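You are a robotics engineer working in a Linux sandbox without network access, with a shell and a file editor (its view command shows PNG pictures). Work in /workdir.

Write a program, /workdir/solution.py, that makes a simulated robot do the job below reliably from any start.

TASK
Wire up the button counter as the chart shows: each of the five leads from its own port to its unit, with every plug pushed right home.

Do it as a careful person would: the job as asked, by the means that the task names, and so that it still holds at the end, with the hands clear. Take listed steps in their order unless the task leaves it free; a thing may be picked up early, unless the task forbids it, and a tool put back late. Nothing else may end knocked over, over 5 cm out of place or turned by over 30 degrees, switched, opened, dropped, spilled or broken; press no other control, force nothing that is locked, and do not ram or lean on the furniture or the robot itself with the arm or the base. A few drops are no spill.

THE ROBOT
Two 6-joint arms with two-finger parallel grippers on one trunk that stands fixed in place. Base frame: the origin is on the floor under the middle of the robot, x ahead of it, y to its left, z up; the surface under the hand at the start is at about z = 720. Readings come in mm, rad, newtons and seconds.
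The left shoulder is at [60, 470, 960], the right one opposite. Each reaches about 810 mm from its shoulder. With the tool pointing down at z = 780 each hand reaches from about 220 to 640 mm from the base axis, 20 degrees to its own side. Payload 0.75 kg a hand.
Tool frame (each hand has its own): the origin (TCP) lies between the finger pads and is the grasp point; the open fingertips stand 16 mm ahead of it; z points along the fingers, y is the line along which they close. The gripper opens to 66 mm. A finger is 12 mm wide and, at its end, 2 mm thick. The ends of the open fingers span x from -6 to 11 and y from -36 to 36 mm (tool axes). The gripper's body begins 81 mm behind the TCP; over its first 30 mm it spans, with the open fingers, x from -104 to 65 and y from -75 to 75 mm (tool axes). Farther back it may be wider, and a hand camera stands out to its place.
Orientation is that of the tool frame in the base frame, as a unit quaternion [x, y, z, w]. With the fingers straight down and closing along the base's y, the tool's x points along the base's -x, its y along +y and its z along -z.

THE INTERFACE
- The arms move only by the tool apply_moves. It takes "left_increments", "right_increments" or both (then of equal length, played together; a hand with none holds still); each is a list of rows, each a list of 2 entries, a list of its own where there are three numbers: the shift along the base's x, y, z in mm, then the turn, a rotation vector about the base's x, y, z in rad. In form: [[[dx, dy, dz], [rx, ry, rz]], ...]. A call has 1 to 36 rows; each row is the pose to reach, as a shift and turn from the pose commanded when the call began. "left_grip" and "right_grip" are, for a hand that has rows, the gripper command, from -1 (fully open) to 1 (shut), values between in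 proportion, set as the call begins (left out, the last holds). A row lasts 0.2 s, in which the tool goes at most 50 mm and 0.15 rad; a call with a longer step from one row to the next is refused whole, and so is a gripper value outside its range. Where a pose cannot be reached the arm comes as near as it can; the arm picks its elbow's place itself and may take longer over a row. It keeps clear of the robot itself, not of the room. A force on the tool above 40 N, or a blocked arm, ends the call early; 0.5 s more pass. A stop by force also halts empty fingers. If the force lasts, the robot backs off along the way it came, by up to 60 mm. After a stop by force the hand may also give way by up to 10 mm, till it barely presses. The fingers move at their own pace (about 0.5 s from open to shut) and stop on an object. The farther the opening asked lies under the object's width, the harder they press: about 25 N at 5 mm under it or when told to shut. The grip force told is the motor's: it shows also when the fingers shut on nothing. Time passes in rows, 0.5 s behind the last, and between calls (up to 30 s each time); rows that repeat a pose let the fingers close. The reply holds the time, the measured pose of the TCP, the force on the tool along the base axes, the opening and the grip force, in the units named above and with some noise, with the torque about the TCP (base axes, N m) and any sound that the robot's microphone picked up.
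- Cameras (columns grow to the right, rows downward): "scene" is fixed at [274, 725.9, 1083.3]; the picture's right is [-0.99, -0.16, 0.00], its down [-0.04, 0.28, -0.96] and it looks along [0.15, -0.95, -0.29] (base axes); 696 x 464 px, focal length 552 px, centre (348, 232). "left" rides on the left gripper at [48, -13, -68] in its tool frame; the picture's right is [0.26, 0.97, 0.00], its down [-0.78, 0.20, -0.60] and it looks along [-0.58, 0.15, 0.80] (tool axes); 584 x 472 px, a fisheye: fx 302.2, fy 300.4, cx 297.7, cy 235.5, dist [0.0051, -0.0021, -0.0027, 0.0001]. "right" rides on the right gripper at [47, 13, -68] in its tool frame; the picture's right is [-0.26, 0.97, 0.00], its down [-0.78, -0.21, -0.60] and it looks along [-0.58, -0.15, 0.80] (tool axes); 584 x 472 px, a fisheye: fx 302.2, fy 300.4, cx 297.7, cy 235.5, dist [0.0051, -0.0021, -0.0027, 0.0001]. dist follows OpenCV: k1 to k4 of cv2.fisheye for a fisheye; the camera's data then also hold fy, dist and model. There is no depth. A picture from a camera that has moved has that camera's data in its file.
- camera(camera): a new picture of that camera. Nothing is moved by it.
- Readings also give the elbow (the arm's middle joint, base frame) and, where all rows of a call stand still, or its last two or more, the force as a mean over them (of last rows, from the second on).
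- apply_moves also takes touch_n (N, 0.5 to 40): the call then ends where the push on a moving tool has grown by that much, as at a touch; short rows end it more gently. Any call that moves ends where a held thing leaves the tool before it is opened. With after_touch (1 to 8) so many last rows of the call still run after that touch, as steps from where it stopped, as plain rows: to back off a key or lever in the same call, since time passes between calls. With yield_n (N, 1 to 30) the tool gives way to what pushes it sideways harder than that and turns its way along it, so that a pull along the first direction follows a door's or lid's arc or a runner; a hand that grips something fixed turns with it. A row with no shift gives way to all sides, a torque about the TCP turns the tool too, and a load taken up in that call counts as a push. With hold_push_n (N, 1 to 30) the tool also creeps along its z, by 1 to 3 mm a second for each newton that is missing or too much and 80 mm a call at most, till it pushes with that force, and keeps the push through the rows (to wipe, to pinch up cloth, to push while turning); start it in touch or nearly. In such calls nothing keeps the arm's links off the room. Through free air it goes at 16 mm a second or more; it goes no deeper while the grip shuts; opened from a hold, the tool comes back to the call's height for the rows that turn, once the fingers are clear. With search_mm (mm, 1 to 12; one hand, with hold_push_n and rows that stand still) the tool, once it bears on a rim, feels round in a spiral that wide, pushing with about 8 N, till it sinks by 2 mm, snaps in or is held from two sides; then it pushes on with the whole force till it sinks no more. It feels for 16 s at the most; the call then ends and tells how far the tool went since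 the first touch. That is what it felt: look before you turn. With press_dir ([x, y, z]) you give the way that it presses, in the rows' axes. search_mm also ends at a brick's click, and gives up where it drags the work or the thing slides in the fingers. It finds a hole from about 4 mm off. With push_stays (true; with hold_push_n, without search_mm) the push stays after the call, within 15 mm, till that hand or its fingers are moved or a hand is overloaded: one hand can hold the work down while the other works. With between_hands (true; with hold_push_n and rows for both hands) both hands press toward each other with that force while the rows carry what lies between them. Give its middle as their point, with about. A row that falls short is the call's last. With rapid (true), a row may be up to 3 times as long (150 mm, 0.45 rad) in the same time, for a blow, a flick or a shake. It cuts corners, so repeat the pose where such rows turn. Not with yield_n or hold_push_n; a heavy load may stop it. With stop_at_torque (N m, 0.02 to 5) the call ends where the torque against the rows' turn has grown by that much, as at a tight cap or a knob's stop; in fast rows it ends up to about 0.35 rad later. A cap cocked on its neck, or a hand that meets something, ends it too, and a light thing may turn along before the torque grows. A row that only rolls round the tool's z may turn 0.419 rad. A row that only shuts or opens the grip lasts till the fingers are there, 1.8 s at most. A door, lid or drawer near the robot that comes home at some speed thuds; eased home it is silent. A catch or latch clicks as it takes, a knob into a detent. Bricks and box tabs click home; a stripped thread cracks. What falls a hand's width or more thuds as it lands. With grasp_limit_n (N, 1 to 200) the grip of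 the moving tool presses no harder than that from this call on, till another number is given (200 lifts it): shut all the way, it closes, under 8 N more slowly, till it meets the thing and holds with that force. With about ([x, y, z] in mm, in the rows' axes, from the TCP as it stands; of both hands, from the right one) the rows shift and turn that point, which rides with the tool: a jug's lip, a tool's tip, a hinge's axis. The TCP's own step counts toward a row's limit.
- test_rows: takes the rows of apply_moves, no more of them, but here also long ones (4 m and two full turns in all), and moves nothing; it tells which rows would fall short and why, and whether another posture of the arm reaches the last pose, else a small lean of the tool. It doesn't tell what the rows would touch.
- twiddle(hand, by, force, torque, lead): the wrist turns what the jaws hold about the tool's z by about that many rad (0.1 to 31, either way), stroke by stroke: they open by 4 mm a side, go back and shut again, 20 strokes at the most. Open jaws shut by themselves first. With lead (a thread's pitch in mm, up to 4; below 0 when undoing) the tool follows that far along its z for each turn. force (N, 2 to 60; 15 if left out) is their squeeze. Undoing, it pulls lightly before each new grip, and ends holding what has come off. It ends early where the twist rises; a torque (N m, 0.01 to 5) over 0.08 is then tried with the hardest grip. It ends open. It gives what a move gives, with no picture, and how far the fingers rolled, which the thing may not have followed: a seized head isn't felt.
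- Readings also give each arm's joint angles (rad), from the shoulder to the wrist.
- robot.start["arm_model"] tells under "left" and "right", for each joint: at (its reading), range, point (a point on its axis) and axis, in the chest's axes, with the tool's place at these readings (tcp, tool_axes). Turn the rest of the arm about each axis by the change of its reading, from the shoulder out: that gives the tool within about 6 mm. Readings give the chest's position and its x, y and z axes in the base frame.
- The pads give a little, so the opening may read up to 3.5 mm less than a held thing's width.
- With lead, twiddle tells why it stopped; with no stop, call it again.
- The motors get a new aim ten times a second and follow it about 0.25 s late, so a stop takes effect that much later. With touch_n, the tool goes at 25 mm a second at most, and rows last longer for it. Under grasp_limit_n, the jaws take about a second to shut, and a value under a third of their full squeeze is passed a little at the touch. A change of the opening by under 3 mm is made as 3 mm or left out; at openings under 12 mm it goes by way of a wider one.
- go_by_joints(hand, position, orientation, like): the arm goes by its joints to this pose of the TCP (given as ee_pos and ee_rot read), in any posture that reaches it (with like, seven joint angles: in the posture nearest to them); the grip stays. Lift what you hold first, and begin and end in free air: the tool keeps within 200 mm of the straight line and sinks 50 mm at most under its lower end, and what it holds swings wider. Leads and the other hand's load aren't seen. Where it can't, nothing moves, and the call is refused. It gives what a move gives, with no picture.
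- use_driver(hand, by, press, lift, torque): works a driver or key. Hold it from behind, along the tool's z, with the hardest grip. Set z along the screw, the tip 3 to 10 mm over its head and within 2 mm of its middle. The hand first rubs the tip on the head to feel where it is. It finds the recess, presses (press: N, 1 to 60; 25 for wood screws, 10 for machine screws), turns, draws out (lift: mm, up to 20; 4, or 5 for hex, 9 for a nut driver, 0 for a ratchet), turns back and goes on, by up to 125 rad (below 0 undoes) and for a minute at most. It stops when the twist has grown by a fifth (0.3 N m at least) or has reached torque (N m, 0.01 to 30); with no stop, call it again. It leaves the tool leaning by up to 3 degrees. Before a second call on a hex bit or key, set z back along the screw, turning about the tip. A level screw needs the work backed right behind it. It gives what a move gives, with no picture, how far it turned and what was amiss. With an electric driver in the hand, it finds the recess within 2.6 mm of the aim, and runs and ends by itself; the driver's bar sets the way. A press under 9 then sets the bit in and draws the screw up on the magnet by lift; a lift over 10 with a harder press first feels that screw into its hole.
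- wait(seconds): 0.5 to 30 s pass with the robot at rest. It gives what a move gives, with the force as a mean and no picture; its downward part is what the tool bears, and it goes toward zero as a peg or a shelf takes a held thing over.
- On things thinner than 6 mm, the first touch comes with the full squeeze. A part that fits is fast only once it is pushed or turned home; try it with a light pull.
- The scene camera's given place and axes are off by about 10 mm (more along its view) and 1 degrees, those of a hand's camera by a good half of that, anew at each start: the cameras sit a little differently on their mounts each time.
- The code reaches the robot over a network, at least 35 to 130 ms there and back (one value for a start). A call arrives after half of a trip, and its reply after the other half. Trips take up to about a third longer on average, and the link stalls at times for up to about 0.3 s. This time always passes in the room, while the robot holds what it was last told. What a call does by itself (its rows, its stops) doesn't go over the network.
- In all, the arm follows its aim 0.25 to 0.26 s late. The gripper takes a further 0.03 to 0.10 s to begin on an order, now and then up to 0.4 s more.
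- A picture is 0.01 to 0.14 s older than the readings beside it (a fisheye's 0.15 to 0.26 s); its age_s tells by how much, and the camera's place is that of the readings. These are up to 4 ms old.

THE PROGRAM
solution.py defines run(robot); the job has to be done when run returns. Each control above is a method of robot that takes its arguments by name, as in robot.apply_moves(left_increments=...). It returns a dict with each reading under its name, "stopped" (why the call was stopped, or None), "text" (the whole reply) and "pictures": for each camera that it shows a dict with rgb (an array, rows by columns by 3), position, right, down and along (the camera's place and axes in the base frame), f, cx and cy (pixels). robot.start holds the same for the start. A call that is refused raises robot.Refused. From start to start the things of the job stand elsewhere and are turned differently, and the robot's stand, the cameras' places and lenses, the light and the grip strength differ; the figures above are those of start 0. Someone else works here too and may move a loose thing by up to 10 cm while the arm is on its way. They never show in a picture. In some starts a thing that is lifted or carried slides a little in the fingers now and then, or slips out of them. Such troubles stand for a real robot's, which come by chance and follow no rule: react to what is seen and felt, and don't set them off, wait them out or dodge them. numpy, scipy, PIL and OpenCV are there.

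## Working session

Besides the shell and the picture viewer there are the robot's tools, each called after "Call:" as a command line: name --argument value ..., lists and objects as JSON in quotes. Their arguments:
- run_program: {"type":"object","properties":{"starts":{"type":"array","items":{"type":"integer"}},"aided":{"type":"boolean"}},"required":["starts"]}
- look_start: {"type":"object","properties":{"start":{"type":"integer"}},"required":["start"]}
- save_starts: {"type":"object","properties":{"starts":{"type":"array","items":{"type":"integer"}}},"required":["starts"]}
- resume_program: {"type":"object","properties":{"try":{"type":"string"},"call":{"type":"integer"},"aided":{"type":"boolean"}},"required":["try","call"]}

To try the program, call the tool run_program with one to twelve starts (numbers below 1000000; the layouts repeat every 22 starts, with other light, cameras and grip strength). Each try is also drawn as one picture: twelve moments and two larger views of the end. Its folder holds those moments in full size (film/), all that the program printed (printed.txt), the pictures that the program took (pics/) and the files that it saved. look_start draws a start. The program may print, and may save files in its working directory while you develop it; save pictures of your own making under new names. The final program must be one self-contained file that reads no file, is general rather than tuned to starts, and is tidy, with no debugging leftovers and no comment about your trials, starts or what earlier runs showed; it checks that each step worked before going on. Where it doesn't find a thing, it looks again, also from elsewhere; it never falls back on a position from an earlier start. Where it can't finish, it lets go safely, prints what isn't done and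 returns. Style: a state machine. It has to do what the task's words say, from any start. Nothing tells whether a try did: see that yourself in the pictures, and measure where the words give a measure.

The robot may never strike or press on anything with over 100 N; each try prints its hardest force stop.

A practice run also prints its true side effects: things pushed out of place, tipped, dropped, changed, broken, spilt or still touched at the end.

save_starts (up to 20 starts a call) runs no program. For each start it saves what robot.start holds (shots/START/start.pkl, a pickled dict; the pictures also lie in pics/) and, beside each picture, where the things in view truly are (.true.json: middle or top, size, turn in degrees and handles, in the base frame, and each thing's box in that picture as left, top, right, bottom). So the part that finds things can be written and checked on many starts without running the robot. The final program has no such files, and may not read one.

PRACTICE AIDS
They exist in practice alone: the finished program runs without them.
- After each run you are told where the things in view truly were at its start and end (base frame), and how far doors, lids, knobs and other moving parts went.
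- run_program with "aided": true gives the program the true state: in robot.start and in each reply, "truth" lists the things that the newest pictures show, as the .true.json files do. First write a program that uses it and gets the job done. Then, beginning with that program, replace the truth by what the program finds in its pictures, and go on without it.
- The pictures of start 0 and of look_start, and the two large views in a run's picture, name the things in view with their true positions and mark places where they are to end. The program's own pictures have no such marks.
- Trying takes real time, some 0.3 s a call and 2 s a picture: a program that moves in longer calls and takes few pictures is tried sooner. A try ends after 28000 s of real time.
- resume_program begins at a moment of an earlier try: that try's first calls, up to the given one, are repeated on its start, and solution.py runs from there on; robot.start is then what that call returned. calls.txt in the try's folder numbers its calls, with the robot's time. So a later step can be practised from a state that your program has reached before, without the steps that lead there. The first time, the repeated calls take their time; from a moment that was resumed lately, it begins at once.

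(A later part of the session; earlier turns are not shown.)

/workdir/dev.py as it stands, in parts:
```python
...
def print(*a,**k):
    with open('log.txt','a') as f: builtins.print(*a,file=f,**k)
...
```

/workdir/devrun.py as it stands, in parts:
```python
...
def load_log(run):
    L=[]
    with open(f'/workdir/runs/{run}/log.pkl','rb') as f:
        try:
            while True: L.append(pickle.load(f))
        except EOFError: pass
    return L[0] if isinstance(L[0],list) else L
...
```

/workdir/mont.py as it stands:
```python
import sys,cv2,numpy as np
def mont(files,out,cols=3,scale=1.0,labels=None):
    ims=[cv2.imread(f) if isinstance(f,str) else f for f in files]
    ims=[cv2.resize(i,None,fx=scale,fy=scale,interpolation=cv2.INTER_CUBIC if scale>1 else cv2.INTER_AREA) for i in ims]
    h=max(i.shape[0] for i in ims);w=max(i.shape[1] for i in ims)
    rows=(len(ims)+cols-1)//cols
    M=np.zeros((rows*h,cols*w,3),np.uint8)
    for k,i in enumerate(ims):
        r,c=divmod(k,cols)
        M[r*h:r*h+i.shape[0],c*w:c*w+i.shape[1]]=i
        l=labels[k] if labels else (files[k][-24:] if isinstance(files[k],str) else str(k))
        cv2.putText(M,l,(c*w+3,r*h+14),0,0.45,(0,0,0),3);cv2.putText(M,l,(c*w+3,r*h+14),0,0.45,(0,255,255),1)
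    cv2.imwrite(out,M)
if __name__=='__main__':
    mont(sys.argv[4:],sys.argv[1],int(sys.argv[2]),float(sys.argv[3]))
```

```bash
cd /workdir && cat src/f_job.py
```

```text
# ---------------------------------------------------------------- the job

# Poses of the hands (x, y, z, yaw, lean): for learning the arms' errors from the print, and for overlooking the table.
TOURS = {
    "right": [(-110, -40, 60, 0, 42), (-90, -60, 40, 75, 25), (-90, -150, 60, 5, 35),
              (-80, -40, 40, -45, 25), (-70, -10, 25, 10, 35), (-70, -270, 60, -10, 25)],
    "left": [(-110, 130, 60, -15, 42), (-90, 110, 40, -65, 25), (-80, 200, 70, -5, 38),
             (-80, 160, 40, 25, 30), (-70, 100, 25, -10, 38), (-70, 300, 60, -10, 35)],
}
OVERLOOKS = [(x, y, 210, 0, lean) for y in (-330, -60, 230) for x, lean in ((-150, 10), (-240, 0))]

# Where a pin is aimed, try after try, in steps of what its socket forgives.
AIMS = [(0, 0), (0, 0), (0, 1), (0, -1), (1, 0), (-1, 0), (0.7, 1.7), (-0.7, -1.7), (-0.7, 1.7), (0.7, -1.7)]

# How a plug is worked in, row by row, as a lift and a roll (degrees): a round one is twisted, a keyed one rocked.
TWIST = [(-1, 4), (-1, 7), (0, 3), (1, -4), (1, -7), (0, -3), (0, 0)]
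ROCK = [(-2, 0), (-2, 0), (2, 0), (2, 0), (-2, 0), (-2, 0), (2, 0), (2, 0), (0, 0)]
STILL = [(0, 0)] * 2


class Seating:
    """A plug that is in a port: how it was held, the push that snapped it home, and how far it stands out."""

    def __init__(self, plan, hold, roll):
        self.plan, self.hold, self.roll = plan, hold, roll
        self.snap_force, self.gap, self.pushes = None, 0.0, 0
        self.home = self.checked = False


class Job:
    """The state machine. Each state is a method that returns the next one."""

    MOST_STEPS, MOST_CHOICES, MOST_BLIND_SURVEYS, MOST_PUSHES = 600, 110, 4, 5
    HARDEST_PUSH = 25.0

    def __init__(self, robot):
        self.rig, self.table = Rig(robot), Table()
        self.wanted, self.seatings = {lead: list(lead.ports) for lead in LEADS}, {}
        self.planner = Planner(self.rig.arms, self.table, self.wanted)
        self.arm, self.focus, self.blind_surveys = self.rig.arms[1], np.array([-150, 230]), 0
        # The plug at hand: its pose in the tool, the tool's pose where it was lifted, and how putting it in goes.
        self.plan = self.hold = self.lifted = self.aim = self.snap_force = None
        self.roll = self.misses = self.choices = 0

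    def run(self):
        state = self.calibrate
        for _ in range(self.MOST_STEPS):
            try:
                state = state()
            except self.rig.robot.Refused as refusal:
                print("A call was refused:", refusal)
                state = self.recover
            if state is None:
                break
        self.finish()

    # -- helpers

    @property
    def lead(self):
        return self.plan.plug.lead

    def park(self):
        self.arm.travel(hand_pose(-220, 70 + 400 * self.arm.sign, 170, 0, 5), opening=66)

    def use(self, arm):
        """One arm works at a time, while the other waits at its own side."""
        if arm is not self.arm:
            self.park()
            self.arm = arm
        return arm

    def look_at_table(self):
        picture = self.arm.look()
        self.table.update(picture, self.arm.camera(picture), self.wanted)
        return picture

    def confirm(self, point):
        """Whether a plug of the lead at hand is known to lie at a point; it then counts as inspected."""
        seen = [plug for plug in self.table.plugs_of(self.lead) if plug.near(point, 25)]
        for plug in seen:
            plug.inspected = True
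        return bool(seen)

    def holds_plug(self):
        return self.arm.width > BODY_HEIGHT - 2.5

    def holds_anything(self):
        return self.arm.width > 0.35

    def let_go(self):
        """Opens the fingers a little and draws them off along their length."""
        self.arm.grip(max(self.arm.width, self.lead.width) + 10)
        self.arm.move(self.arm.pose @ shift(z=-60))

    def lay(self, tool):
        """Lays what is held on the table with the tool at about this pose, and looks where the plug has got to."""
        arm = self.arm
        tool = shift(z=max(0.5, 1 - PORT_HEIGHT - apply(tool, np.vstack(fingers(30)))[:, 2].min())) @ tool
        self.focus = (tool @ self.hold @ BODY_MIDDLE)[:2, 3]
        if not arm.travel(shift(z=25) @ tool, height=40) and self.holds_anything():
            return False
        arm.move(tool)
        self.let_go()
        arm.move(tool @ shift(z=-90), opening=50)
        self.look_at_table()
        self.confirm(self.focus)
        return True

    def setback(self):
        self.planner.setbacks.append(self.plan)

    def tip(self):
        """Where the held plug's tip is: how deep in the port, and how far (y, z) aside of its middle."""
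        return apply(self.arm.pose @ self.hold, [self.lead.pin, 0, 0]) - [0, self.plan.port.y, 0]

    def on_line(self):
        return self.holds_plug() and np.linalg.norm(self.tip()[1:]) < 5.8

    def tool_at(self, depth, y=0.0, z=0.0, roll=0.0):
        """The tool's pose that puts the held plug's tip there."""
        return at_port(self.plan.port, depth - self.lead.pin, y, z, self.roll + roll) @ inv(self.hold)

    def press(self, force, still=False, aim=(0, 0)):
        """Pushes the held plug on, and listens for its snap. Returns how deep it is."""
        depth, motion = max(self.tip()[0], 0) + 1, STILL if still else ROCK if self.lead.keyed else TWIST
        poses = [self.tool_at(depth, aim[0], aim[1] + lift, roll) for lift, roll in motion]
        self.arm.press(poses, [0, self.plan.port.y, 0], force)
        if self.arm.reply.get("heard") and self.tip()[0] > self.lead.pin - 5:
            self.snap_force = self.snap_force or force
        return self.tip()[0]

    def ease_off(self):
        self.arm.press([self.arm.pose], [0, self.plan.port.y, 0], 0)

    def seated(self):
        """The pose of the plug in the port at hand by a new picture, or None if none is seen there."""
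        picture = self.arm.look()
        self.rig.sight(picture)
        return fit_seated(picture, self.lead, at_port(self.plan.port, roll=self.roll))

    # -- states

    def calibrate(self):
        """Each hand looks at the units' print from several sides, and again from elsewhere if it sees too little."""
        for arm in self.rig.arms:
            self.use(arm)
            for offset in (shift(), shift(-25, -20 * arm.sign, 15), shift(-10, 30 * arm.sign, 30)):
                if len(arm.sightings) < 5:
                    for view in TOURS[arm.side]:
                        arm.travel(offset @ hand_pose(*view), height=0, opening=66)
                        self.rig.sight(arm.look())
            if len(arm.sightings) < 5:
                print("The counter and its units were not found.")
                return None
        return self.survey

    def survey(self):
        """Overlooks the table till all loose plugs are known; a hidden one is sought along its cable.

        Each survey that follows a fruitless one looks from other places.
        """
        offset = shift(0, 45 * (-1) ** self.blind_surveys, -60) if self.blind_surveys else shift()
        yaw = 25 * ((self.blind_surveys + 1) // 2) * (-1) ** self.blind_surveys
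        for x, y, z, _, lean in sorted(OVERLOOKS, key=lambda view: np.hypot(*(view[:2] - self.focus))):
            if len(self.table.plugs) == sum(map(len, self.wanted.values())):
                break
            self.use(self.rig.arms[int(y > 100)]).travel(offset @ hand_pose(x, y, z, yaw, lean), opening=66)
            self.look_at_table()
        for lead, ports in self.wanted.items():
            known = [plug.middle for plug in self.table.plugs_of(lead)]
            known += [np.array([-70, port.y]) for port in lead.ports if port not in ports]
            if len(known) < 2:
                self.table.trace_end(lead, *known)
        return self.choose

    def choose(self):
        self.choices += 1
        patient = self.choices <= self.MOST_CHOICES and self.blind_surveys <= self.MOST_BLIND_SURVEYS
        if not (patient and any(self.wanted.values())):
            return self.check
        plan = self.planner.choose(self.arm)
        if plan is None:
            self.blind_surveys += 1
            for lead in LEADS:
                self.table.forget(lead)
            return self.survey
        self.plan, self.focus = plan, plan.plug.middle[:2]
        return self.approach if plan.plug.inspected else self.inspect

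    def inspect(self):
        """Looks at the chosen plug from above: is it still there, and what lies around it?"""
        plug = self.plan.plug
        self.table.plugs[self.table.plugs.index(plug)] = Plug(plug.lead, plug.lying)
        if not self.use(self.plan.arm).travel(self.plan.tool @ shift(z=-90), opening=50):
            self.setback()
            return self.survey
        self.rig.sight(self.look_at_table())
        return self.choose if self.confirm(plug.middle) else self.survey

    def approach(self):
        """Comes down toward the plug or its cable, and corrects the aim by a close look."""
        plug, grasp, arm = self.plan.plug, self.plan.grasp, self.use(self.plan.arm)
        plug.inspected = False
        arm.travel(self.plan.tool @ shift(z=-90), opening=grasp.opening(self.lead))
        for height in (80, 45) if grasp.by_cable else (35,):
            arm.move(self.plan.tool @ shift(z=-height))
            if grasp.by_cable:
                self.look_at_table()
                spot = self.table.align(self.lead, self.plan.spot)
            else:
                picture = arm.look()
                pose, share = fit_plug(picture, arm.camera(picture), self.lead, plug.pose, [2, 2, 1.5, 6, 3, 4])
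                spot = Plug(self.lead, pose).lying @ shift(-grasp.back) if share > 0.35 else None
            if spot is None or collides(grasp.tool(self.lead, spot) @ shift(z=-3), 0):
                self.setback()
                arm.move(self.plan.tool @ shift(z=-90))
                return self.survey
            self.plan = self.plan._replace(spot=spot)
        return self.grasp

    def grasp(self):
        """Sets the fingers down on both sides, shuts them and checks what they have got."""
        arm, lead, grasp, tool = self.arm, self.lead, self.plan.grasp, self.plan.tool
        for height in (22, 10, 0):
            arm.move(tool @ shift(z=-height))
        if arm.pose[2, 3] - tool[2, 3] > 1:
            arm.move(shift(z=-0.5) @ tool)
        above = arm.pose[2, 3] - tool[2, 3]
        if above < 7:
            arm.grip(0)
        widest = np.hypot(lead.width, BODY_HEIGHT)
        if not (self.holds_anything() if grasp.by_cable else self.holds_plug()) or arm.width > widest:
            self.setback()
            self.let_go()
            return self.survey
        self.hold = squared(inv(arm.pose) @ self.plan.spot @ shift(grasp.back), grasp)
        if not gripped_well(self.hold, 4) or lead.keyed and abs(arm.width + 1 - lead.width) > 1.2:
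            self.plan = self.plan._replace(direct=False)
        for seating in self.seatings.values():
            seating.checked = False
        self.table.forget(lead)
        return self.lift

    def lift(self):
        """Draws the plug from under any lead that lies on it, raises it, and looks whether it came free."""
        arm, tool = self.arm, self.plan.tool
        self.lifted, self.misses = shift(*self.plan.slide) @ tool, 0
        arm.move(shift(z=5) @ tool)
        if not arm.travel(shift(z=6) @ self.lifted, height=-50):
            self.lifted = tool
            return self.put_back
        if not arm.travel(shift(z=75 if self.plan.direct else 55) @ self.lifted, height=-50):
            return self.put_back
        if self.holds_plug() and not self.plan.grasp.by_cable and draped(arm.look(), self.lead, self.hold):
            return self.put_back
        return self.present if self.plan.direct else self.set_down

    def present(self):
        """Holds the plug in front of its port and measures how it sits in the fingers."""
        arm, lead, port = self.arm, self.lead, self.plan.port
        cost, self.roll = best_roll(arm, lead, port, self.hold)
        if cost == np.inf or self.misses == len(AIMS) or not self.holds_plug():
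            return self.set_down
        if not arm.travel(showing(lead, port, self.roll) @ inv(self.hold), height=0 if self.misses else 45):
            return self.put_back
        hold, share = fit_held(arm.look(), lead, self.hold)
        if share < 0.3 or not gripped_well(hold, 5) or not self.holds_plug():
            return self.set_down
        self.hold = hold
        return self.line_up

    def line_up(self):
        """Brings the pin up to the socket."""
        arm, forgiven = self.arm, 1.2 if self.lead.keyed else 2.0
        self.aim = np.array(AIMS[self.misses]) * forgiven
        target = self.aim.astype(float)
        arm.move(self.tool_at(-45, target[0], target[1] + 5), self.tool_at(-24, *target))
        if not arm.reached(self.tool_at(-24)):
            return self.put_back
        self.rig.sight(arm.look())
        for again in range(4):
            for depth in (-24, -13, -3)[not again:]:
                arm.move(self.tool_at(depth, *target))
            miss = self.tip()[1:] - self.aim
            if np.linalg.norm(miss) < forgiven / 2 or not self.holds_plug():
                break
            target = np.clip(target - 0.7 * miss, -10, 10)
        self.snap_force = None
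        return self.enter if self.on_line() else self.back_off

    def enter(self):
        """Feels with a light push whether the pin goes in."""
        for force, least in ((4, -np.inf), (7, -np.inf), (8, 1.7), (11, 2.5), (14, 3.5)):
            depth = self.press(force, force < 8 or force == 8 and self.lead.keyed, self.aim)
            if depth < least or not self.on_line():
                return self.back_off
            if depth > 4.5:
                break
        return self.push

    def push(self):
        """Works the plug in, harder whenever it stalls, till it snaps home; one more push then beds it."""
        seating, depth, force, stalls = self.seatings.get(self.plan.port), self.tip()[0], 10.0, 0
        hardest = self.HARDEST_PUSH
        if seating and seating.snap_force and seating.gap < 5:
            force, stalls = seating.snap_force, 1
            hardest = min(hardest, force + (3 if seating.gap < 2 else 6))
        while not self.snap_force and stalls < 3 and depth < self.lead.pin + 4 and self.on_line():
            gain = self.press(force) - depth
            depth += gain
            if gain < 1.5 and not self.snap_force:
                stalls += force == hardest and gain < 0.7
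                force = min(force + 3, hardest)
        if self.snap_force:
            self.press(force)
        return self.release if self.snap_force or seating else self.back_off

    def back_off(self):
        """Draws a plug back that didn't snap home. If it is held fast against that light pull, it is in its port."""
        self.ease_off()
        self.arm.move(shift(-max(self.tip()[0], 0) - 18) @ self.arm.pose)
        self.misses += 1
        return self.release if self.tip()[0] > 1 and self.holds_plug() else self.present

    def release(self):
        """Eases off, lets go and looks whether the plug is home."""
        arm, lead, port = self.arm, self.lead, self.plan.port
        self.ease_off()
        if port in self.wanted[lead]:
            self.wanted[lead].remove(port)
            self.seatings[port] = Seating(self.plan, self.hold, self.roll)
        seating, felt = self.seatings[port], max(0, lead.pin - self.tip()[0])
        self.let_go()
        arm.move(shift(-5, 0, 5) @ arm.pose, opening=50)
        pose = self.seated()
        seating.gap, seating.pushes = felt if pose is None else -pose[0, 3], seating.pushes + 1
        seating.snap_force = self.snap_force or seating.snap_force
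        seating.home = seating.gap < (3 if seating.snap_force else 0.8 if seating.pushes > 1 else -np.inf)
        self.focus, self.blind_surveys = np.array([-150, np.mean([other.y for other in lead.ports])]), 0
        return self.survey if seating.home or seating.pushes >= self.MOST_PUSHES else self.reseat

    def reseat(self):
        """Takes hold of a plug that may stand out of its port, to push it again."""
        seating = self.seatings[self.plan.port]
        lean = np.degrees(np.arcsin(seating.hold[2, 0]))
        self.hold, self.snap_force = inv(shift(-17) @ turn(0, 180 - lean) @ shift(z=-13)), None
        arm, tool = self.use(self.plan.arm), self.tool_at(self.lead.pin - seating.gap)
        arm.travel(tool @ shift(z=-50), opening=self.lead.width + 12)
        for height in (25, 12, 0):
            arm.move(tool @ shift(z=-height))
        arm.grip(0)
        if self.holds_plug():
            return self.push
        self.wanted[self.lead].append(self.plan.port)
        self.wanted[self.lead].sort(key=self.lead.ports.index)
        del self.seatings[self.plan.port]
        return self.recover

    def set_down(self):
        """Lays the held plug on a clear part of the table, to be taken anew."""
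        if not self.holds_anything():
            return self.recover
        place = self.planner.place(self.plan, self.hold, self.lifted @ self.hold)
        return self.survey if place is not None and self.lay(place @ inv(self.hold)) else self.put_back

    def put_back(self):
        """Returns a plug that has caught on something to where it was lifted, which takes the strain off."""
        self.setback()
        return self.survey if self.holds_anything() and self.lay(self.lifted) else self.recover

    def recover(self):
        """After a plug was lost from the fingers: gets clear and seeks it."""
        self.focus = self.arm.pose[:2, 3]
        self.arm.grip(max(self.arm.width + 8, 26))
        self.arm.move(shift(z=max(0, 70 - self.arm.pose[2, 3])) @ self.arm.pose)
        if self.plan:
            self.table.forget(self.lead)
        return self.survey

    def check(self):
        """Looks at every port once more, since a plug may have been pulled; in doubt it is pushed again."""
        for port, seating in sorted(self.seatings.items(), key=lambda item: (item[1].plan.arm.sign, item[0].y)):
            if seating.checked:
                continue
            seating.checked, self.plan, self.roll = True, seating.plan, seating.roll
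            view = shift(-5, 0, 5) @ at_port(port, roll=seating.roll) @ inv(seating.hold) @ shift(z=-60)
            self.use(seating.plan.arm).travel(view, height=40, opening=50)
            pose = self.seated()
            seating.gap = 0.0 if pose is None else -pose[0, 3]
            seating.home = pose is not None and seating.gap < 1 and abs(heading(pose)) < 3
            if not seating.home:
                return self.reseat
        return None

    def finish(self):
        if self.arm.squeeze > 5 and self.holds_anything():
            self.ease_off()
            self.let_go() if self.tip()[0] > 1 else self.put_back()
        self.park()
        missing = [f"{lead.colour} lead at {port.name}" for lead in LEADS for port in lead.ports
                   if port not in self.seatings or not self.seatings[port].home]
        print("Not pushed home: " + ", ".join(missing) if missing else "All five leads are plugged in.")


def run(robot):
    Job(robot).run()
```

```bash
cd /workdir && cat devsol.py brief.py dataset.py dat.py theld3.py vheld.py pv.py; ls runs | tail -20; nproc
```

```text
"""development wrapper: runs core.Job with logging against the truth (when aided)"""
import sys; sys.path.insert(0,'/workdir')
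import core
from exp import *
from core import *
STATES='calibrate survey choose inspect approach grasp lift present line_up enter push back_off release reseat set_down put_back recover check'.split()
def run(robot,Base=Job,most=1500):
    r=Proxy(robot); t0=time.process_time(); w0=time.time(); B=open('brief.txt','w')
    def brief(t): B.write(t); B.flush()
    class J(Base):
        def O(s):
            b=s.rig.board[:3,3]; return np.array([496.7+50*round((b[0]-497)/50),50*round(b[1]/50),765.5])
        def true(s,lead,P):
            L,pin=LEN[lead.colour]; c=apply(P,[pin-L/2,0,0])
            T=[(np.array(t['centre'])-s.O(),t['yaw']+90,90-t['tilt']) for t in r.truth if t['name']==lead.colour+' plug']
            return c,(min(T,key=lambda t:np.linalg.norm(t[0]-c)) if T else (c*np.nan,np.nan,np.nan))
        def err(s,lead,P):
            c,(m,yaw,pitch)=s.true(lead,P); d=show(P)
            return np.r_[c-m,(d[3]-yaw+180)%360-180,d[4]-pitch].round(1)
        def held(s): return s.err(s.lead,s.arm.pose@s.hold)
        def press(s,force,still=False,*a):
            out=super().press(force,still,*a); h=s.arm.reply.get('heard') or ''; st=s.arm.reply['stopped'] or ''
            log('      F %d%s'%(force,'s' if still else 'w'),s.tip().round(1),'err',s.held(),s.arm.force,h,st[30:60])
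            brief(' %d:%.0f%s'%(force,out,'*' if h else '!' if st else '')); return out
        def seated(s):
            g=super().seated(); e=s.err(s.lead,at_port(s.plan.port)); t='None' if g is None else '%.1f'%-g[0,3]
            log('      gap',s.plan.port.name,t,g is None or round(heading(g),1),'true',e); brief(' gap%s/%s'%(t,e[0])); return g
    def wrap(name):
        f=getattr(Base,name)
        def g(s,*a):
            n=r.n; out=f(s,*a); p=s.plan; x=''; to=getattr(out,'__name__',None)
            if name=='calibrate': x=(s.rig.board[:3,3],[len(a.sightings) for a in s.rig.arms],float(np.median(s.rig.misfit).round(2)))
            if name=='survey': x=' '.join('%s(%d,%d,%d)%s%s'%(g.lead.colour[:3],*g.middle[:2],heading(g.pose),'' if g.fitted else '?','!' if np.abs(s.err(g.lead,g.pose)[:3]).max()>8 else '') for g in s.table.plugs)
            if name=='choose' and to in('inspect','approach'):
                x='%s %s %.2f %s %s %s %s slide %s err %s'%(p.plug.lead.colour,show(p.plug.pose).round().astype(int).tolist(),p.plug.score,p.arm.side,tuple(p.grasp),p.port.name,'direct' if p.direct else 'move',p.slide[:2].round(),s.err(p.plug.lead,p.plug.pose).tolist())
                if to=='approach': brief('\n%4d %s(%d,%d,%d)%s %s%s%s%s:'%(n,p.plug.lead.colour[:3],*p.plug.middle[:2],heading(p.plug.pose),'' if p.plug.fitted else '?',p.arm.side[0],str(tuple(p.grasp)).replace(' ','').replace(',0,0,0.7',''),'s%d'%np.linalg.norm(p.slide) if np.linalg.norm(p.slide)>21 else '','>'+p.port.name[:7] if p.direct else ' move'))
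                else: brief(' i')
            if name in('grasp','present') and s.hold is not None and s.arm.squeeze>5: x='w %.1f/%d err %s roll %d pads %s'%(s.arm.width,s.arm.squeeze,s.held(),s.roll,apply(inv(s.hold),[3,0,14]).round(1))
            if name in('set_down','put_back','recover','reseat','back_off'): brief(' '+name.upper())
            if (name,to) in(('grasp','survey'),('approach','survey'),('inspect','survey'),('choose','survey')): brief(' %s-FAIL'%name.upper())
            if (name,to)==('choose','check'): brief('\n%4d check'%n)
            log('%4d %-8s'%(n,name),'->',to,x)
            if r.n>most: log('too many calls'); return None
            return out
        g.__name__=name; setattr(J,name,g)
    for name in STATES: wrap(name)
    j=J(r); run0=Arm._run; held0=core.fit_held; grip0=Arm.grip; draped0=core.draped
    def _run(a,path,lags,*x,**k):
        ok=run0(a,path,lags,*x,**k); miss=np.linalg.norm((a.linkage.forward(path[-1])[0]-a.linkage.forward(a.angles)[0])[:3,3])
        reach=[l for l in a.reply['text'].split('\n') if 'out of reach' in l]; st=a.reply['stopped'] or ''
        if not ok or miss>9 or a.reply.get('heard') or reach: log('      call',r.n,'miss %.1f'%miss,show(a.pose)[:3],a.force,a.reply.get('heard') or '',st[:80],reach[0][-90:] if reach else '')
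        if st or reach: brief(' <%d %s>'%(r.n,'force' if 'force on' in st else 'blocked' if 'blocked' in st else 'reach' if reach else st[:40]))
        return ok
    def held(*a):
        h=held0(*a); log('      held share %.2f'%h[1],'moved',show(inv(a[2])@h[0])); brief(' h'+('%.2f'%h[1])[1:]); return h
    def grip(a,o):
        ok=grip0(a,o)
        if o==0: log('      shut',a.width,a.squeeze); brief(' w%.1f'%a.width)
        return ok
    def draped(*a):
        d=draped0(*a)
        if d: log('      draped',r.n); brief(' DRAPED%d'%r.n)
        return d
    Arm._run=_run; core.fit_held=held; Arm.grip=grip; core.draped=draped
    try: j.run()
    except Exception: log(traceback.format_exc()); brief('\n'+traceback.format_exc()[-400:])
    Arm._run=run0; core.fit_held=held0; Arm.grip=grip0; core.draped=draped0
    t='END calls %d cpu %.0f wall %.0f missing %s'%(r.n,time.process_time()-t0,time.time()-w0,[p.name for l in LEADS for p in l.ports if p not in j.seatings or not j.seatings[p].home]); log(t); brief('\n'+t+'\n'); r.save()
"""the unusual lines of each run's brief"""
import sys,re
for d in sys.argv[1:]:
    print('==',d)
    for l in open(d+'/brief.txt').read().split('\n'):
        l=re.sub(r'( i)+','',l); l=re.sub(r'( \d+:-?\d+){4,}( \d+:-?\d+\*)',r' ..\2',l); l=re.sub(r' gap(-?0\.\d|-1\.\d)/(-0.3|0.2|0.7)',' g',l)
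        if re.search('SET_|PUT_|BACK|FAIL|RES|REC|<|END|Err|None',l.replace('INSPECT-FAIL','')): print(l.replace('INSPECT-FAIL','IF')[:330])
"""replays runs with their own core and saves each picture with what the job knew"""
import sys,pickle,numpy as np
from devrun import *; from tmap import old
from exp import LEN
for run in sys.argv[1:]:
    m=old(run[:3]); r=Replay(run); j=m.Job(r); out=[]; look=m.Arm.look
    def L(a):
        p=look(a); f=sys._getframe(1); who=[]
        while f and len(who)<3: who.append(f.f_code.co_name); f=f.f_back
        b=j.rig.board[:3,3]; O=np.array([496.7+50*round((b[0]-497)/50),50*round(b[1]/50),765.5]); rep=r.L[r.n][2]
        if out: out[-1]['camera']=out[-1].pop('p').arm.camera(out[-1].pop('q'))
        out.append(dict(n=r.n,who=who,data=rep['pictures'][a.side],free=p.free>0.5,p=p,q=p,seat=a.seat,width=a.width,pose=a.pose,side=a.side,hold=j.hold,roll=j.roll,
            lead=j.plan and j.plan.plug.lead.colour,port=j.plan and j.plan.port and j.plan.port.y,plug=j.plan and j.plan.plug.pose,grasp=j.plan and hasattr(j.plan,"grasp") and tuple(j.plan.grasp),wanted={l.colour:[q.y for q in w] for l,w in j.wanted.items()},
            truth=[(t['name'].split()[0],np.array(t['centre'])-O,t['yaw']+90,90-t['tilt']) for t in rep.get('truth',[]) if 'plug' in t['name']]))
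        return p
    m.Arm.look=L
    try: j.run()
    except (IndexError,AssertionError): pass
    out[-1]['camera']=out[-1].pop('p').arm.camera(out[-1].pop('q'))
    j.rig.robot=None
    rig=dict(offset=j.rig.board_offset,errors=[a.errors for a in j.rig.arms],start=r.start)
    pickle.dump((out,rig),open(f'tmp/data_{run}.pkl','wb')); print(run,len(out))
import pickle,glob,types,numpy as np
from core import *
from exp import LEN,show
np.set_printoptions(precision=1,suppress=True,linewidth=200)
LD={l.colour:l for l in LEADS}
def pic(d):
    p=Picture(d['data']); p.free=np.float32(d['free']); p.arm=types.SimpleNamespace(seat=d['seat'],width=d['width'],camera=lambda q:d['camera']); return p
def data(pat='*'):
    for f in sorted(glob.glob(f'/workdir/tmp/data_{pat}.pkl')):
        for d in pickle.load(open(f,'rb'))[0]: d['run']=f.split('data_')[1][:-4]; yield d
def err(d,P):
    L,pin=LEN[d['lead']]; c=apply(P,[pin-L/2,0,0]); T=[t for t in d['truth'] if t[0]==d['lead']]
    if not T: return np.full(5,np.nan)
    t=min(T,key=lambda t:np.linalg.norm(t[1]-c)); s=show(P); return np.r_[c-t[1],(s[3]-t[2]+180)%360-180,s[4]-t[3]]
from dat import *
import core,sys
H=pickle.load(open('tmp/held.pkl','rb'))
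def tiperr(d,h):
    l=LD[d['lead']]; e=err(d,d['pose']@h); L=LEN[d['lead']][0]/2
    yaw=e[3] if abs(e[3])<6 and d['width']>11.5 and d['width']<l.width else 0
    return np.array([e[0],e[1]+L*np.radians(yaw),e[2]-L*np.radians(e[4])])
def fp(picture,camera,lead,guess,spread,blur,start=None):
    step, spread = np.zeros(7) if start is None else start, np.r_[spread[:3], np.radians(spread[3:]), blur]
    plug=lambda x: guess @ BODY_MIDDLE @ twist(x) @ inv(BODY_MIDDLE)
    scale = picture.focal[0] / np.linalg.norm((inv(camera) @ guess @ BODY_MIDDLE)[:3, 3])
    for reach in np.maximum(np.round(np.array([5, 3.5, 2, 1, 0.6]) * scale), 2):
        view = inv(camera) @ plug(step)
        points, normals = outline(lead, inv(view)[:3, 3], True)
        pixels, outward, found = find_edges(picture, lead, view, points, normals, reach)
        if found.sum() < 8: return guess, 0.0, step
        noise = max(0.8, 0.2 * reach)
        def residuals(x):
            misses = picture.project(apply(inv(camera) @ plug(x), points)) - pixels
            return ((misses * outward).sum(1)[found] + x[6]) / noise
        step, _, misfit = solve(residuals, step, spread, soft=1.0, rounds=3)
    return plug(step), float((misfit * noise < 0.9).sum() / len(points)), step
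def variant(sx,sz,sp,blur,syaw=1):
    def f(p,l,hold):
        w=p.arm.width; fits=[]
        for roll in ((90,) if w<11.45 else (0,) if w<l.width else (-35,35)):
            s=[sx,1.2,sz,12 if roll%90 else 1,sp,syaw]
            if roll==90: s=[sx,sz,1.2,1,syaw,sp]
            P,sh,st=fp(p,p.arm.seat,l,hold@turn(0,0,roll),s,blur); fits.append((P@turn(0,0,np.degrees(np.arctan2(P[1,2],P[1,1]))),sh))
        return max(fits,key=lambda f:f[1])
    return f
V={'prior':lambda p,l,h:(h,1),'now':fit_held,'a':variant(.7,.7,3,.2),'b':variant(1.5,.7,3,.2),'c':variant(1.5,.7,3,.6),'d':variant(1.5,1.2,3,.6),'e':variant(1,.4,3,.6),'f':variant(1.5,.7,3,1.5),'g':variant(1,.7,1.5,.6)}
if __name__=='__main__':
  R={k:[] for k in V}; ok=[]
  for d in H:
    p=pic(d); l=LD[d['lead']]
    if not np.abs(err(d,d['pose']@d['hold'])[:3]).max()<10 or (d['run'],d['n'])==('025_start2',321): continue
    ok.append(d)
    for k,f in V.items(): h,s=f(p,l,d['hold']); R[k].append(np.r_[tiperr(d,h),s])
  np.set_printoptions(precision=2)
  for k in V:
    a=np.array(R[k]); r=np.hypot(a[:,1],a[:,2]); print('%6s'%k,'mean',a.mean(0),'std',a.std(0),'>1.5: %d >2.2: %d >3: %d'%((r>1.5).sum(),(r>2.2).sum(),(r>3).sum()))
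  pickle.dump((R,[(d['run'],d['n'],d['lead'],d['width'],d['side']) for d in ok]),open('tmp/R.pkl','wb'))
from dat import *
import sys; from mont import mont
sel=[a.split(':') for a in sys.argv[1:]]; ims=[];lab=[]
for run,n in sel:
  for d in data(run):
    if d['n']!=int(n): continue
    p=pic(d); l=LD[d['lead']]; h,s=fit_held(p,l,d['hold']); K=3
    im=cv2.resize(d['data']['rgb'][...,::-1],None,fx=K,fy=K,interpolation=cv2.INTER_CUBIC)
    for H,c in ((d['hold'],(255,0,255)),(h,(255,255,0))):
        v=inv(d['seat'])@H; pts,_=outline(l,inv(v)[:3,3],True)
        for u in p.project(apply(v,pts)): cv2.circle(im,tuple(int(x) for x in (u+.5)*K),1,c,-1)
    ims.append(im[70*K:300*K,200*K:400*K].copy()); lab.append('%s %s %.2f'%(run,n,s))
mont(ims,'tmp/v.png',3,0.8,lab)
"""montage of the hand pictures of a run at the given calls (or the next picture after each)"""
import sys,pickle,cv2; from mont import mont
run=sys.argv[1]; L=__import__('devrun').load_log(run); ims=[];lab=[]
for n in map(int,sys.argv[4:]):
    while L[n][0]!='camera': n+=1
    ims.append(L[n][2]['pictures'][L[n][1]['camera']]['rgb'][:350,40:550,::-1].copy()); lab.append('%d %s'%(n,L[n][1]['camera']))
mont(ims,'/workdir/tmp/pv.png',int(sys.argv[2]),float(sys.argv[3]),lab)
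024_start1
024_start2
024_start4
024_start7
024_start8
025_start0
025_start1
025_start10
025_start2
025_start6
025_start7
026_start10
026_start11
026_start12
026_start15
026_start16
026_start18
026_start19
026_start20
026_start21
2
```

```bash
cd /workdir && python brief.py runs/026_start18 | cut -c1-260 | head -70; ls runs/026_start18
```

```text
== runs/026_start18
  35 yel(-139,157,103) r(15,26,-10,0,0.7)>START: w11.9 SET_DOWN
 170 red(-212,-84,-88) r(50,18,0,0,-0.3) move: w2.6 SET_DOWN
 335 blu(-40,289,89) l(20,18,-18,0,0.7)>light g: w13.3 h.80 SET_DOWN
 399 gre(-91,137,72) r(15,34) move: w15.7 SET_DOWN
 420 gre(-170,116,93) r(15,18)>PRINT: w19.4 SET_DOWN
 439 gre(-185,120,96) r(15,18)>PRINT: w19.4 SET_DOWN
 458 gre(-194,114,104) r(15,18)>PRINT: w19.1 SET_DOWN
 477 gre(-187,120,96) r(15,18)>PRINT: w19.4 SET_DOWN
 496 gre(-185,119,96) r(15,18)>PRINT: w19.4 SET_DOWN
 515 gre(-185,121,96) r(15,18)>PRINT: w19.4 SET_DOWN
 535 gre(-188,115,98) r(15,18) move: w19.1 SET_DOWN
 554 gre(-185,120,95) r(15,18)>PRINT: w19.4 SET_DOWN
 613 gre(-173,109,83) r(11,18)>PRINT: w19.4 SET_DOWN
 632 gre(-197,88,103) r(15,18)>PRINT: w19.1 SET_DOWN
 649 gre(-202,82,110) r(15,18)>PRINT: w19.1 SET_DOWN
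 666 gre(-221,68,126) r(15,18)>PRINT: w19.1 SET_DOWN
 685 gre(-216,54,121) r(15,18)>PRINT: w19.1 SET_DOWN
 703 gre(-197,57,116) r(15,18)>PRINT: w19.1 SET_DOWN
 720 gre(-220,22,145) r(11,18) move: w19.4 SET_DOWN
 739 gre(-216,-6,137) r(15,18)>PRINT: w19.4 SET_DOWN
 756 gre(-194,33,110) r(15,18)>PRINT: w19.1 SET_DOWN
 775 gre(-212,-14,146)? r(50,4,0,0,-0.3)s110 move: w2.3 <788 force> SET_DOWN PUT_BACK
 794 gre(-114,-72,173) r(15,4,0,0,5.2) move: w11.0 SET_DOWN
 811 gre(-171,-16,100) r(15,18)>PRINT: w11.0 SET_DOWN
 830 gre(-193,-40,115)? r(50,4,0,0,-0.3)s109 move: w2.6 <843 force> SET_DOWN PUT_BACK CHOOSE-FAIL CHOOSE-FAIL CHOOSE-FAIL CHOOSE-FAIL CHOOSE-FAIL
 885 check g gap1.1/1.2 w16.2 RESEAT 10:9 13:9 13:9 gap1.7/0.2 CHOOSE-FAIL CHOOSE-FAIL CHOOSE-FAIL CHOOSE-FAIL CHOOSE-FAIL
 936 check g g g g g w11.9 RESEAT 10:17 13:17 13:17 g CHOOSE-FAIL
 965 gre(-88,-133,-172)? r(50,18,0,180,-0.3)s44 move: w2.0 SET_DOWN
 988 gre(-180,-80,-162) r(15,18,10,0,0.7)>PRINT: w11.0 <1001 force> SET_DOWN PUT_BACK
1008 gre(-174,-82,137) r(15,18)>PRINT: APPROACH-FAIL CHOOSE-FAIL CHOOSE-FAIL CHOOSE-FAIL CHOOSE-FAIL
1034 check g gap0.9/1.2 w16.2 RESEAT 10:9 13:10 13:10 g
1053 gre(-177,-77,135) r(15,26)>PRINT: APPROACH-FAIL CHOOSE-FAIL CHOOSE-FAIL
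1077 gre(-171,-82,135)? r(170,34,0,180,-0.3)s83 move: APPROACH-FAIL CHOOSE-FAIL
1090 gre(-178,-75,132) r(15,11)>PRINT: APPROACH-FAIL CHOOSE-FAIL
1102 check g g g g g gap2.3/-0.3 w11.9 RESEAT 10:13 13:13 16:13 16:13 g
END calls 1132 cpu 139 wall 2392 missing ['PRINT']
brief.txt
calls.txt
film
film.png
log.pkl
log.txt
pics
printed.txt
solution.py
```

```bash
cd /workdir && python - <<'E'
import pickle
from devrun import load_log
L=load_log('026_start18')
print([ (i,l[1].get('camera')) for i,l in enumerate(L) if l[0]=='camera' and 390<i<470])
E
python pv.py 026_start18 3 0.75 397 400 407 417 421 428 808 812 819
```

```text
[(393, 'right'), (396, 'left'), (399, 'right'), (402, 'right'), (410, 'right'), (416, 'right'), (418, 'right'), (420, 'right'), (423, 'right'), (431, 'right'), (437, 'right'), (439, 'right'), (442, 'right'), (450, 'right'), (456, 'right'), (458, 'right'), (461, 'right'), (469, 'right')]
```

View /workdir/tmp/pv.png

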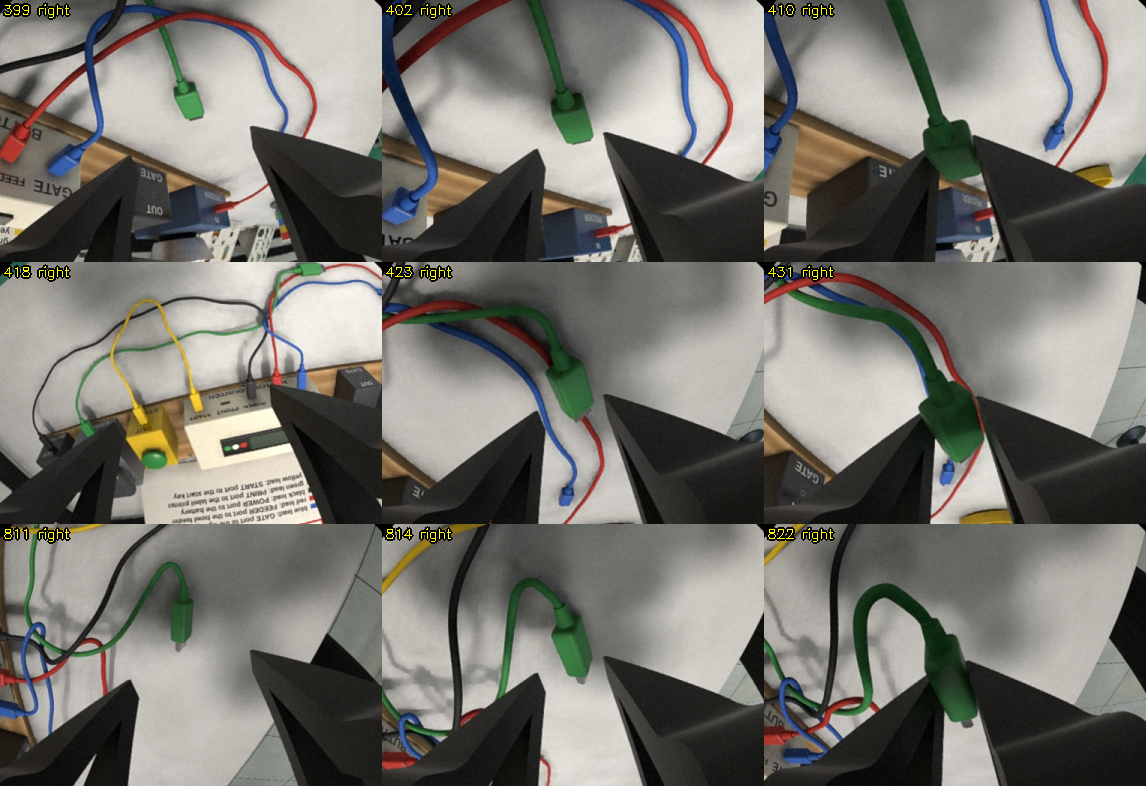

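```bash
cd /workdir && cat mkheld.py t1.py; ls -la tmp/*.pkl; cat devrun.py; cat exp.py | head -60
```

```text
from dat import *
H=[]; last=None
for d in data():
    if d['who'][0]=='present':
        if not (last and last[0]==d['run'] and last[1] in('enter','line_up','present')): H.append(d)
    last=(d['run'],d['who'][0])
pickle.dump(H,open('tmp/held.pkl','wb')); print(len(H))
from theld3 import *
from devrun import load_log
from mont import mont
R,ok=pickle.load(open('tmp/R.pkl','rb'))
for i,o in enumerate(ok):
    if max(np.hypot(R[k][i][1],R[k][i][2]+.5) for k in('now','d'))>1.9: print(o,*['%s %s'%(k,R[k][i]) for k in('prior','now','d','g')])
D=list(data('026_start20')); seat=[d for d in D if d['side']=='left'][-1]['seat']; L=load_log('026_start20')
d=dict(data=L[281][2]['pictures']['left'],free=np.ones((472,584)),seat=seat,width=10.8,camera=None); p=pic(d); l=LD['red']
hold=inv(shift(-16.5,0,-0.2)@turn(0,180-18)@shift(-3,0,-14)); ims=[]
for k in('now','a','d'):
    h,s=V[k](p,l,hold); print(k,s,show(inv(hold)@h)); K=4
    im=cv2.resize(np.uint8(np.clip(d['data']['rgb'][...,::-1]*1.5,0,255)),None,fx=K,fy=K,interpolation=cv2.INTER_CUBIC)
    for Hh,c in ((hold,(255,0,255)),(h,(255,255,0))):
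        v=inv(seat)@Hh@turn(0,0,90); pts,_=outline(l,inv(v)[:3,3],True)
        for u in p.project(apply(v,pts)): cv2.circle(im,tuple(int(x) for x in (u+.5)*K),2,c,-1)
    ims.append(im[110*K:280*K,250*K:370*K].copy())
mont(ims,'tmp/v.png',3,0.8)
-rw-r--r-- 1 agent agent    134712 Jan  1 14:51 tmp/R.pkl
-rw-r--r-- 1 agent agent     24602 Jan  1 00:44 tmp/ba_006_start13.pkl
-rw-r--r-- 1 agent agent     26378 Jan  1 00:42 tmp/ba_006_start3.pkl
-rw-r--r-- 1 agent agent     29052 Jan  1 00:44 tmp/bf_006_start13.pkl
-rw-r--r-- 1 agent agent     30828 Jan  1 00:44 tmp/bf_006_start3.pkl
-rw-r--r-- 1 agent agent     36182 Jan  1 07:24 tmp/body.pkl
-rw-r--r-- 1 agent agent 102038785 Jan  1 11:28 tmp/data_023_start17.pkl
-rw-r--r-- 1 agent agent 110872911 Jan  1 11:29 tmp/data_023_start3.pkl
-rw-r--r-- 1 agent agent 176051704 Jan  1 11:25 tmp/data_024_start0.pkl
-rw-r--r-- 1 agent agent 191515146 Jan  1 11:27 tmp/data_024_start1.pkl
-rw-r--r-- 1 agent agent 107565467 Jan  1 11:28 tmp/data_024_start2.pkl
-rw-r--r-- 1 agent agent 103148064 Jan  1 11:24 tmp/data_024_start4.pkl
-rw-r--r-- 1 agent agent 198140355 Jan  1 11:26 tmp/data_024_start7.pkl
-rw-r--r-- 1 agent agent 127451574 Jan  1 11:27 tmp/data_024_start8.pkl
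-rw-r--r-- 1 agent agent 102053744 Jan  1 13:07 tmp/data_025_start0.pkl
-rw-r--r-- 1 agent agent 113093561 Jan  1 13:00 tmp/data_025_start1.pkl
-rw-r--r-- 1 agent agent 393644109 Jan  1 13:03 tmp/data_025_start10.pkl
-rw-r--r-- 1 agent agent  98735860 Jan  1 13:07 tmp/data_025_start2.pkl
-rw-r--r-- 1 agent agent 110886104 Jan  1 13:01 tmp/data_025_start6.pkl
-rw-r--r-- 1 agent agent 132979222 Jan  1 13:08 tmp/data_025_start7.pkl
-rw-r--r-- 1 agent agent 540559963 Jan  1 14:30 tmp/data_026_start10.pkl
-rw-r--r-- 1 agent agent 140709876 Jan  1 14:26 tmp/data_026_start11.pkl
-rw-r--r-- 1 agent agent 166121258 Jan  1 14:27 tmp/data_026_start12.pkl
-rw-r--r-- 1 agent agent 107574495 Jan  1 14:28 tmp/data_026_start15.pkl
-rw-r--r-- 1 agent agent 128564889 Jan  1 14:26 tmp/data_026_start16.pkl
-rw-r--r-- 1 agent agent 216933444 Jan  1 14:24 tmp/data_026_start18.pkl
-rw-r--r-- 1 agent agent 119727166 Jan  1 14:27 tmp/data_026_start19.pkl
-rw-r--r-- 1 agent agent  61176772 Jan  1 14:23 tmp/data_026_start20.pkl
-rw-r--r-- 1 agent agent 132982812 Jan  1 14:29 tmp/data_026_start21.pkl
-rw-r--r-- 1 agent agent 249724852 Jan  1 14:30 tmp/held.pkl
-rw-r--r-- 1 agent agent    551525 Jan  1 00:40 tmp/masks_006_start13.pkl
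-rw-r--r-- 1 agent agent    551525 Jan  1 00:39 tmp/masks_006_start3.pkl
-rw-r--r-- 1 agent agent       371 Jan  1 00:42 tmp/pl_006_start3.pkl
-rw-r--r-- 1 agent agent    204065 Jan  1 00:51 tmp/reg_007_start1.pkl
-rw-r--r-- 1 agent agent    198104 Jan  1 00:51 tmp/reg_007_start10.pkl
-rw-r--r-- 1 agent agent    209621 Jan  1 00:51 tmp/reg_007_start14.pkl
-rw-r--r-- 1 agent agent    206408 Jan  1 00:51 tmp/reg_007_start17.pkl
-rw-r--r-- 1 agent agent    204409 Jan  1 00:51 tmp/reg_007_start5.pkl
-rw-r--r-- 1 agent agent    204094 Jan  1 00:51 tmp/reg_007_start9.pkl
-rw-r--r-- 1 agent agent  54107498 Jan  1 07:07 tmp/state_016_start17_226.pkl
-rw-r--r-- 1 agent agent  54112428 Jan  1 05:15 tmp/state_016_start17_271.pkl
-rw-r--r-- 1 agent agent  54123550 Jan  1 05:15 tmp/state_016_start17_394.pkl
-rw-r--r-- 1 agent agent  54127446 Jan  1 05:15 tmp/state_016_start17_428.pkl
-rw-r--r-- 1 agent agent  54147777 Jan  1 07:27 tmp/state_016_start17_636.pkl
-rw-r--r-- 1 agent agent  54148551 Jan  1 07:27 tmp/state_016_start17_654.pkl
-rw-r--r-- 1 agent agent  54149896 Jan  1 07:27 tmp/state_016_start17_701.pkl
-rw-r--r-- 1 agent agent  54153410 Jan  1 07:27 tmp/state_016_start17_769.pkl
-rw-r--r-- 1 agent agent  54154048 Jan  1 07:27 tmp/state_016_start17_813.pkl
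-rw-r--r-- 1 agent agent  54155062 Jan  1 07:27 tmp/state_016_start17_832.pkl
-rw-r--r-- 1 agent agent    539806 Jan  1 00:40 tmp/tracks_006_start13.pkl
-rw-r--r-- 1 agent agent    593759 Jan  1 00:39 tmp/tracks_006_start3.pkl
"""logging proxy for experiments"""
import pickle, numpy as np, builtins, time, traceback
np.set_printoptions(precision=2,suppress=True,linewidth=220)
def log(*a,**k):
    with open('log.txt','a') as f: builtins.print(*a,file=f,**k)
class Proxy:
    def __init__(s,r): s.r=r; s.start=r.start; s.Refused=r.Refused; s.n=0; s.truth={}; s.out=open('log.pkl','wb'); pickle.dump(('start',{},r.start),s.out); s.last=r.start; s.note(r.start)
    def note(s,rep):
        if rep.get('truth'): s.truth=rep['truth']
    def __getattr__(s,name):
        f=getattr(s.r,name)
        def call(**k):
            s.n+=1; rep=f(**k); s.note(rep); pickle.dump((name,k,rep),s.out)
            if name!='camera': s.last=rep
            return rep
        return call
    def extra(s): return [x for x in s.last['text'].split('\n') if not x.startswith(('left','right','chest','time'))]
    def save(s): s.out.close()
def load_log(run):
    L=[]
    with open(f'/workdir/runs/{run}/log.pkl','rb') as f:
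        try:
            while True: L.append(pickle.load(f))
        except EOFError: pass
    return L[0] if isinstance(L[0],list) else L
class Replay:
    """feeds a saved log back to the program"""
    class Refused(Exception): pass
    def __init__(s,run): s.L=load_log(run); s.start=s.L[0][2]; s.n=0
    def __getattr__(s,name):
        def call(**k):
            s.n+=1; assert s.L[s.n][0]==name,(s.n,name,s.L[s.n][0]); return s.L[s.n][2]
        return call
from core import *
from devrun import *
PORTS={'blue':(194.8,80),'red':(344,40),'black':(0,-374.2),'green':(-40,-267.6),'yellow':(-80,-167.8)}
LEN={'blue':(56,14),'yellow':(56,14),'red':(72,30),'black':(52,10),'green':(51,9)}
TOUR={'right':[(-110,-40,60,0,42),(-90,-60,40,75,25),(-90,-150,60,5,35),(-80,-40,40,-45,25),(-70,-10,20,10,35),(-70,-270,60,-10,25)],
      'left':[(-110,130,60,-15,42),(-90,110,40,-75,25),(-80,200,70,-5,38),(-80,110,40,30,30),(-70,100,20,-10,38),(-70,300,60,-10,35)]}
def show(p): return np.r_[p[:3,3],Rotation.from_matrix(p[:3,:3]).as_euler('ZYX',degrees=True)].round(1)
def park(a): a.move(hand_pose(-220,70+a.sign*400,170,0,5),pace=44)
def tour(rig):
    park(rig.arms[1])
    for a in rig.arms:
        for p in TOUR[a.side]:
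            T=hand_pose(*p); a.move(T,pace=44); e=untwist(inv(T)@a.pose)
            pic=a.look(); c0=a.camera(pic); n=rig.sight(pic); d=untwist(inv(c0)@a.camera(pic))
            log(a.side,p,'strain %.2f'%a.strain(T),'err',e[:3].round(1),n,d[:3].round(1),np.degrees(d[3:]).round(1))
        park(a)
    b=rig.board[:3,3]; O=np.array([496.7+50*round((b[0]-497)/50),50*round(b[1]/50),765.5]); log('board',b,heading(rig.board),O)
    return O
def plugs(truth,O,c):
    out=[]
    for t in truth:
        if t['name']==c+' plug':
            L,pin=LEN[c]; out.append(shift(*(np.array(t['centre'])-O))@turn(t['yaw']+90,90-t['tilt'])@shift(L/2-pin))
    return out
def grip(lean,roll=0,back=17,deep=11): return shift(-back)@turn(0,0,roll)@turn(0,180-lean)@shift(0,0,-deep)
K=np.array([75,200,200,60,80,40.])
def push(a,pose,point,F,rows=3):
    q=a.posture(pose)[0]; _,ax,pt=a.linkage.forward(q)
    tau=np.cross(ax,apply(a.rig.board,point)-pt)@a.rig.board[:3,0]*F/1000
    way=np.sign(a.posture(shift(2)@pose)[0]-q)
    lag=tau/K+0.85*a.PLAY*way
    t=np.linspace(0,1,rows+1)[1:,None].tolist()+[[1]]
    return a._run(a.angles+(q-a.angles)*t,a.lag+(lag-a.lag)*t)
def near(r,O,c,at): return min(plugs(r.truth,O,c),key=lambda p:np.linalg.norm(p[:3,3]-at[:3,3]))
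def low(lean,clear): # depth along the tool at which the tips clear the table by so much
    l=np.radians(lean); return (17.7*np.cos(l)+8.98*np.sin(l)-6+clear)/np.cos(l)
def fetch(r,rig,O,a,c,guess,lean=24,back=15):
    a.move(hand_pose(guess[0]-80,guess[1],200,0,5),pace=44,opening=66); a.look()
    ps=plugs(r.truth,O,c); ps=[p for p in ps if p[2,3]<-25]
    P=min(ps,key=lambda p:np.linalg.norm(p[:2,3]-guess)); log('==',c,show(P))
    P=shift(P[0,3],P[1,3],LYING)@turn(heading(P)); T=P@grip(lean,back=back,deep=low(lean,0.7)); log('strain',a.strain(T))
    a.move(shift(z=50)@T,opening=40); rig.sight(a.look())
    a.move(shift(z=20)@T,opening=28); a.look(); a.move(shift(z=10)@T); a.move(T); log('down',(a.pose[:3,3]-T[:3,3]),a.force,r.extra())
    a.stay(2,opening=0); log('shut',a.width,a.squeeze,(a.pose[:3,3]-T[:3,3]),a.force); a.look()
    H=inv(a.pose)@P; H[1,3]=0; G=inv(H)
    a.move(shift(z=60)@T); a.look(); log('held',show(inv(a.pose@inv(G))@near(r,O,c,a.pose)))
    return G
```

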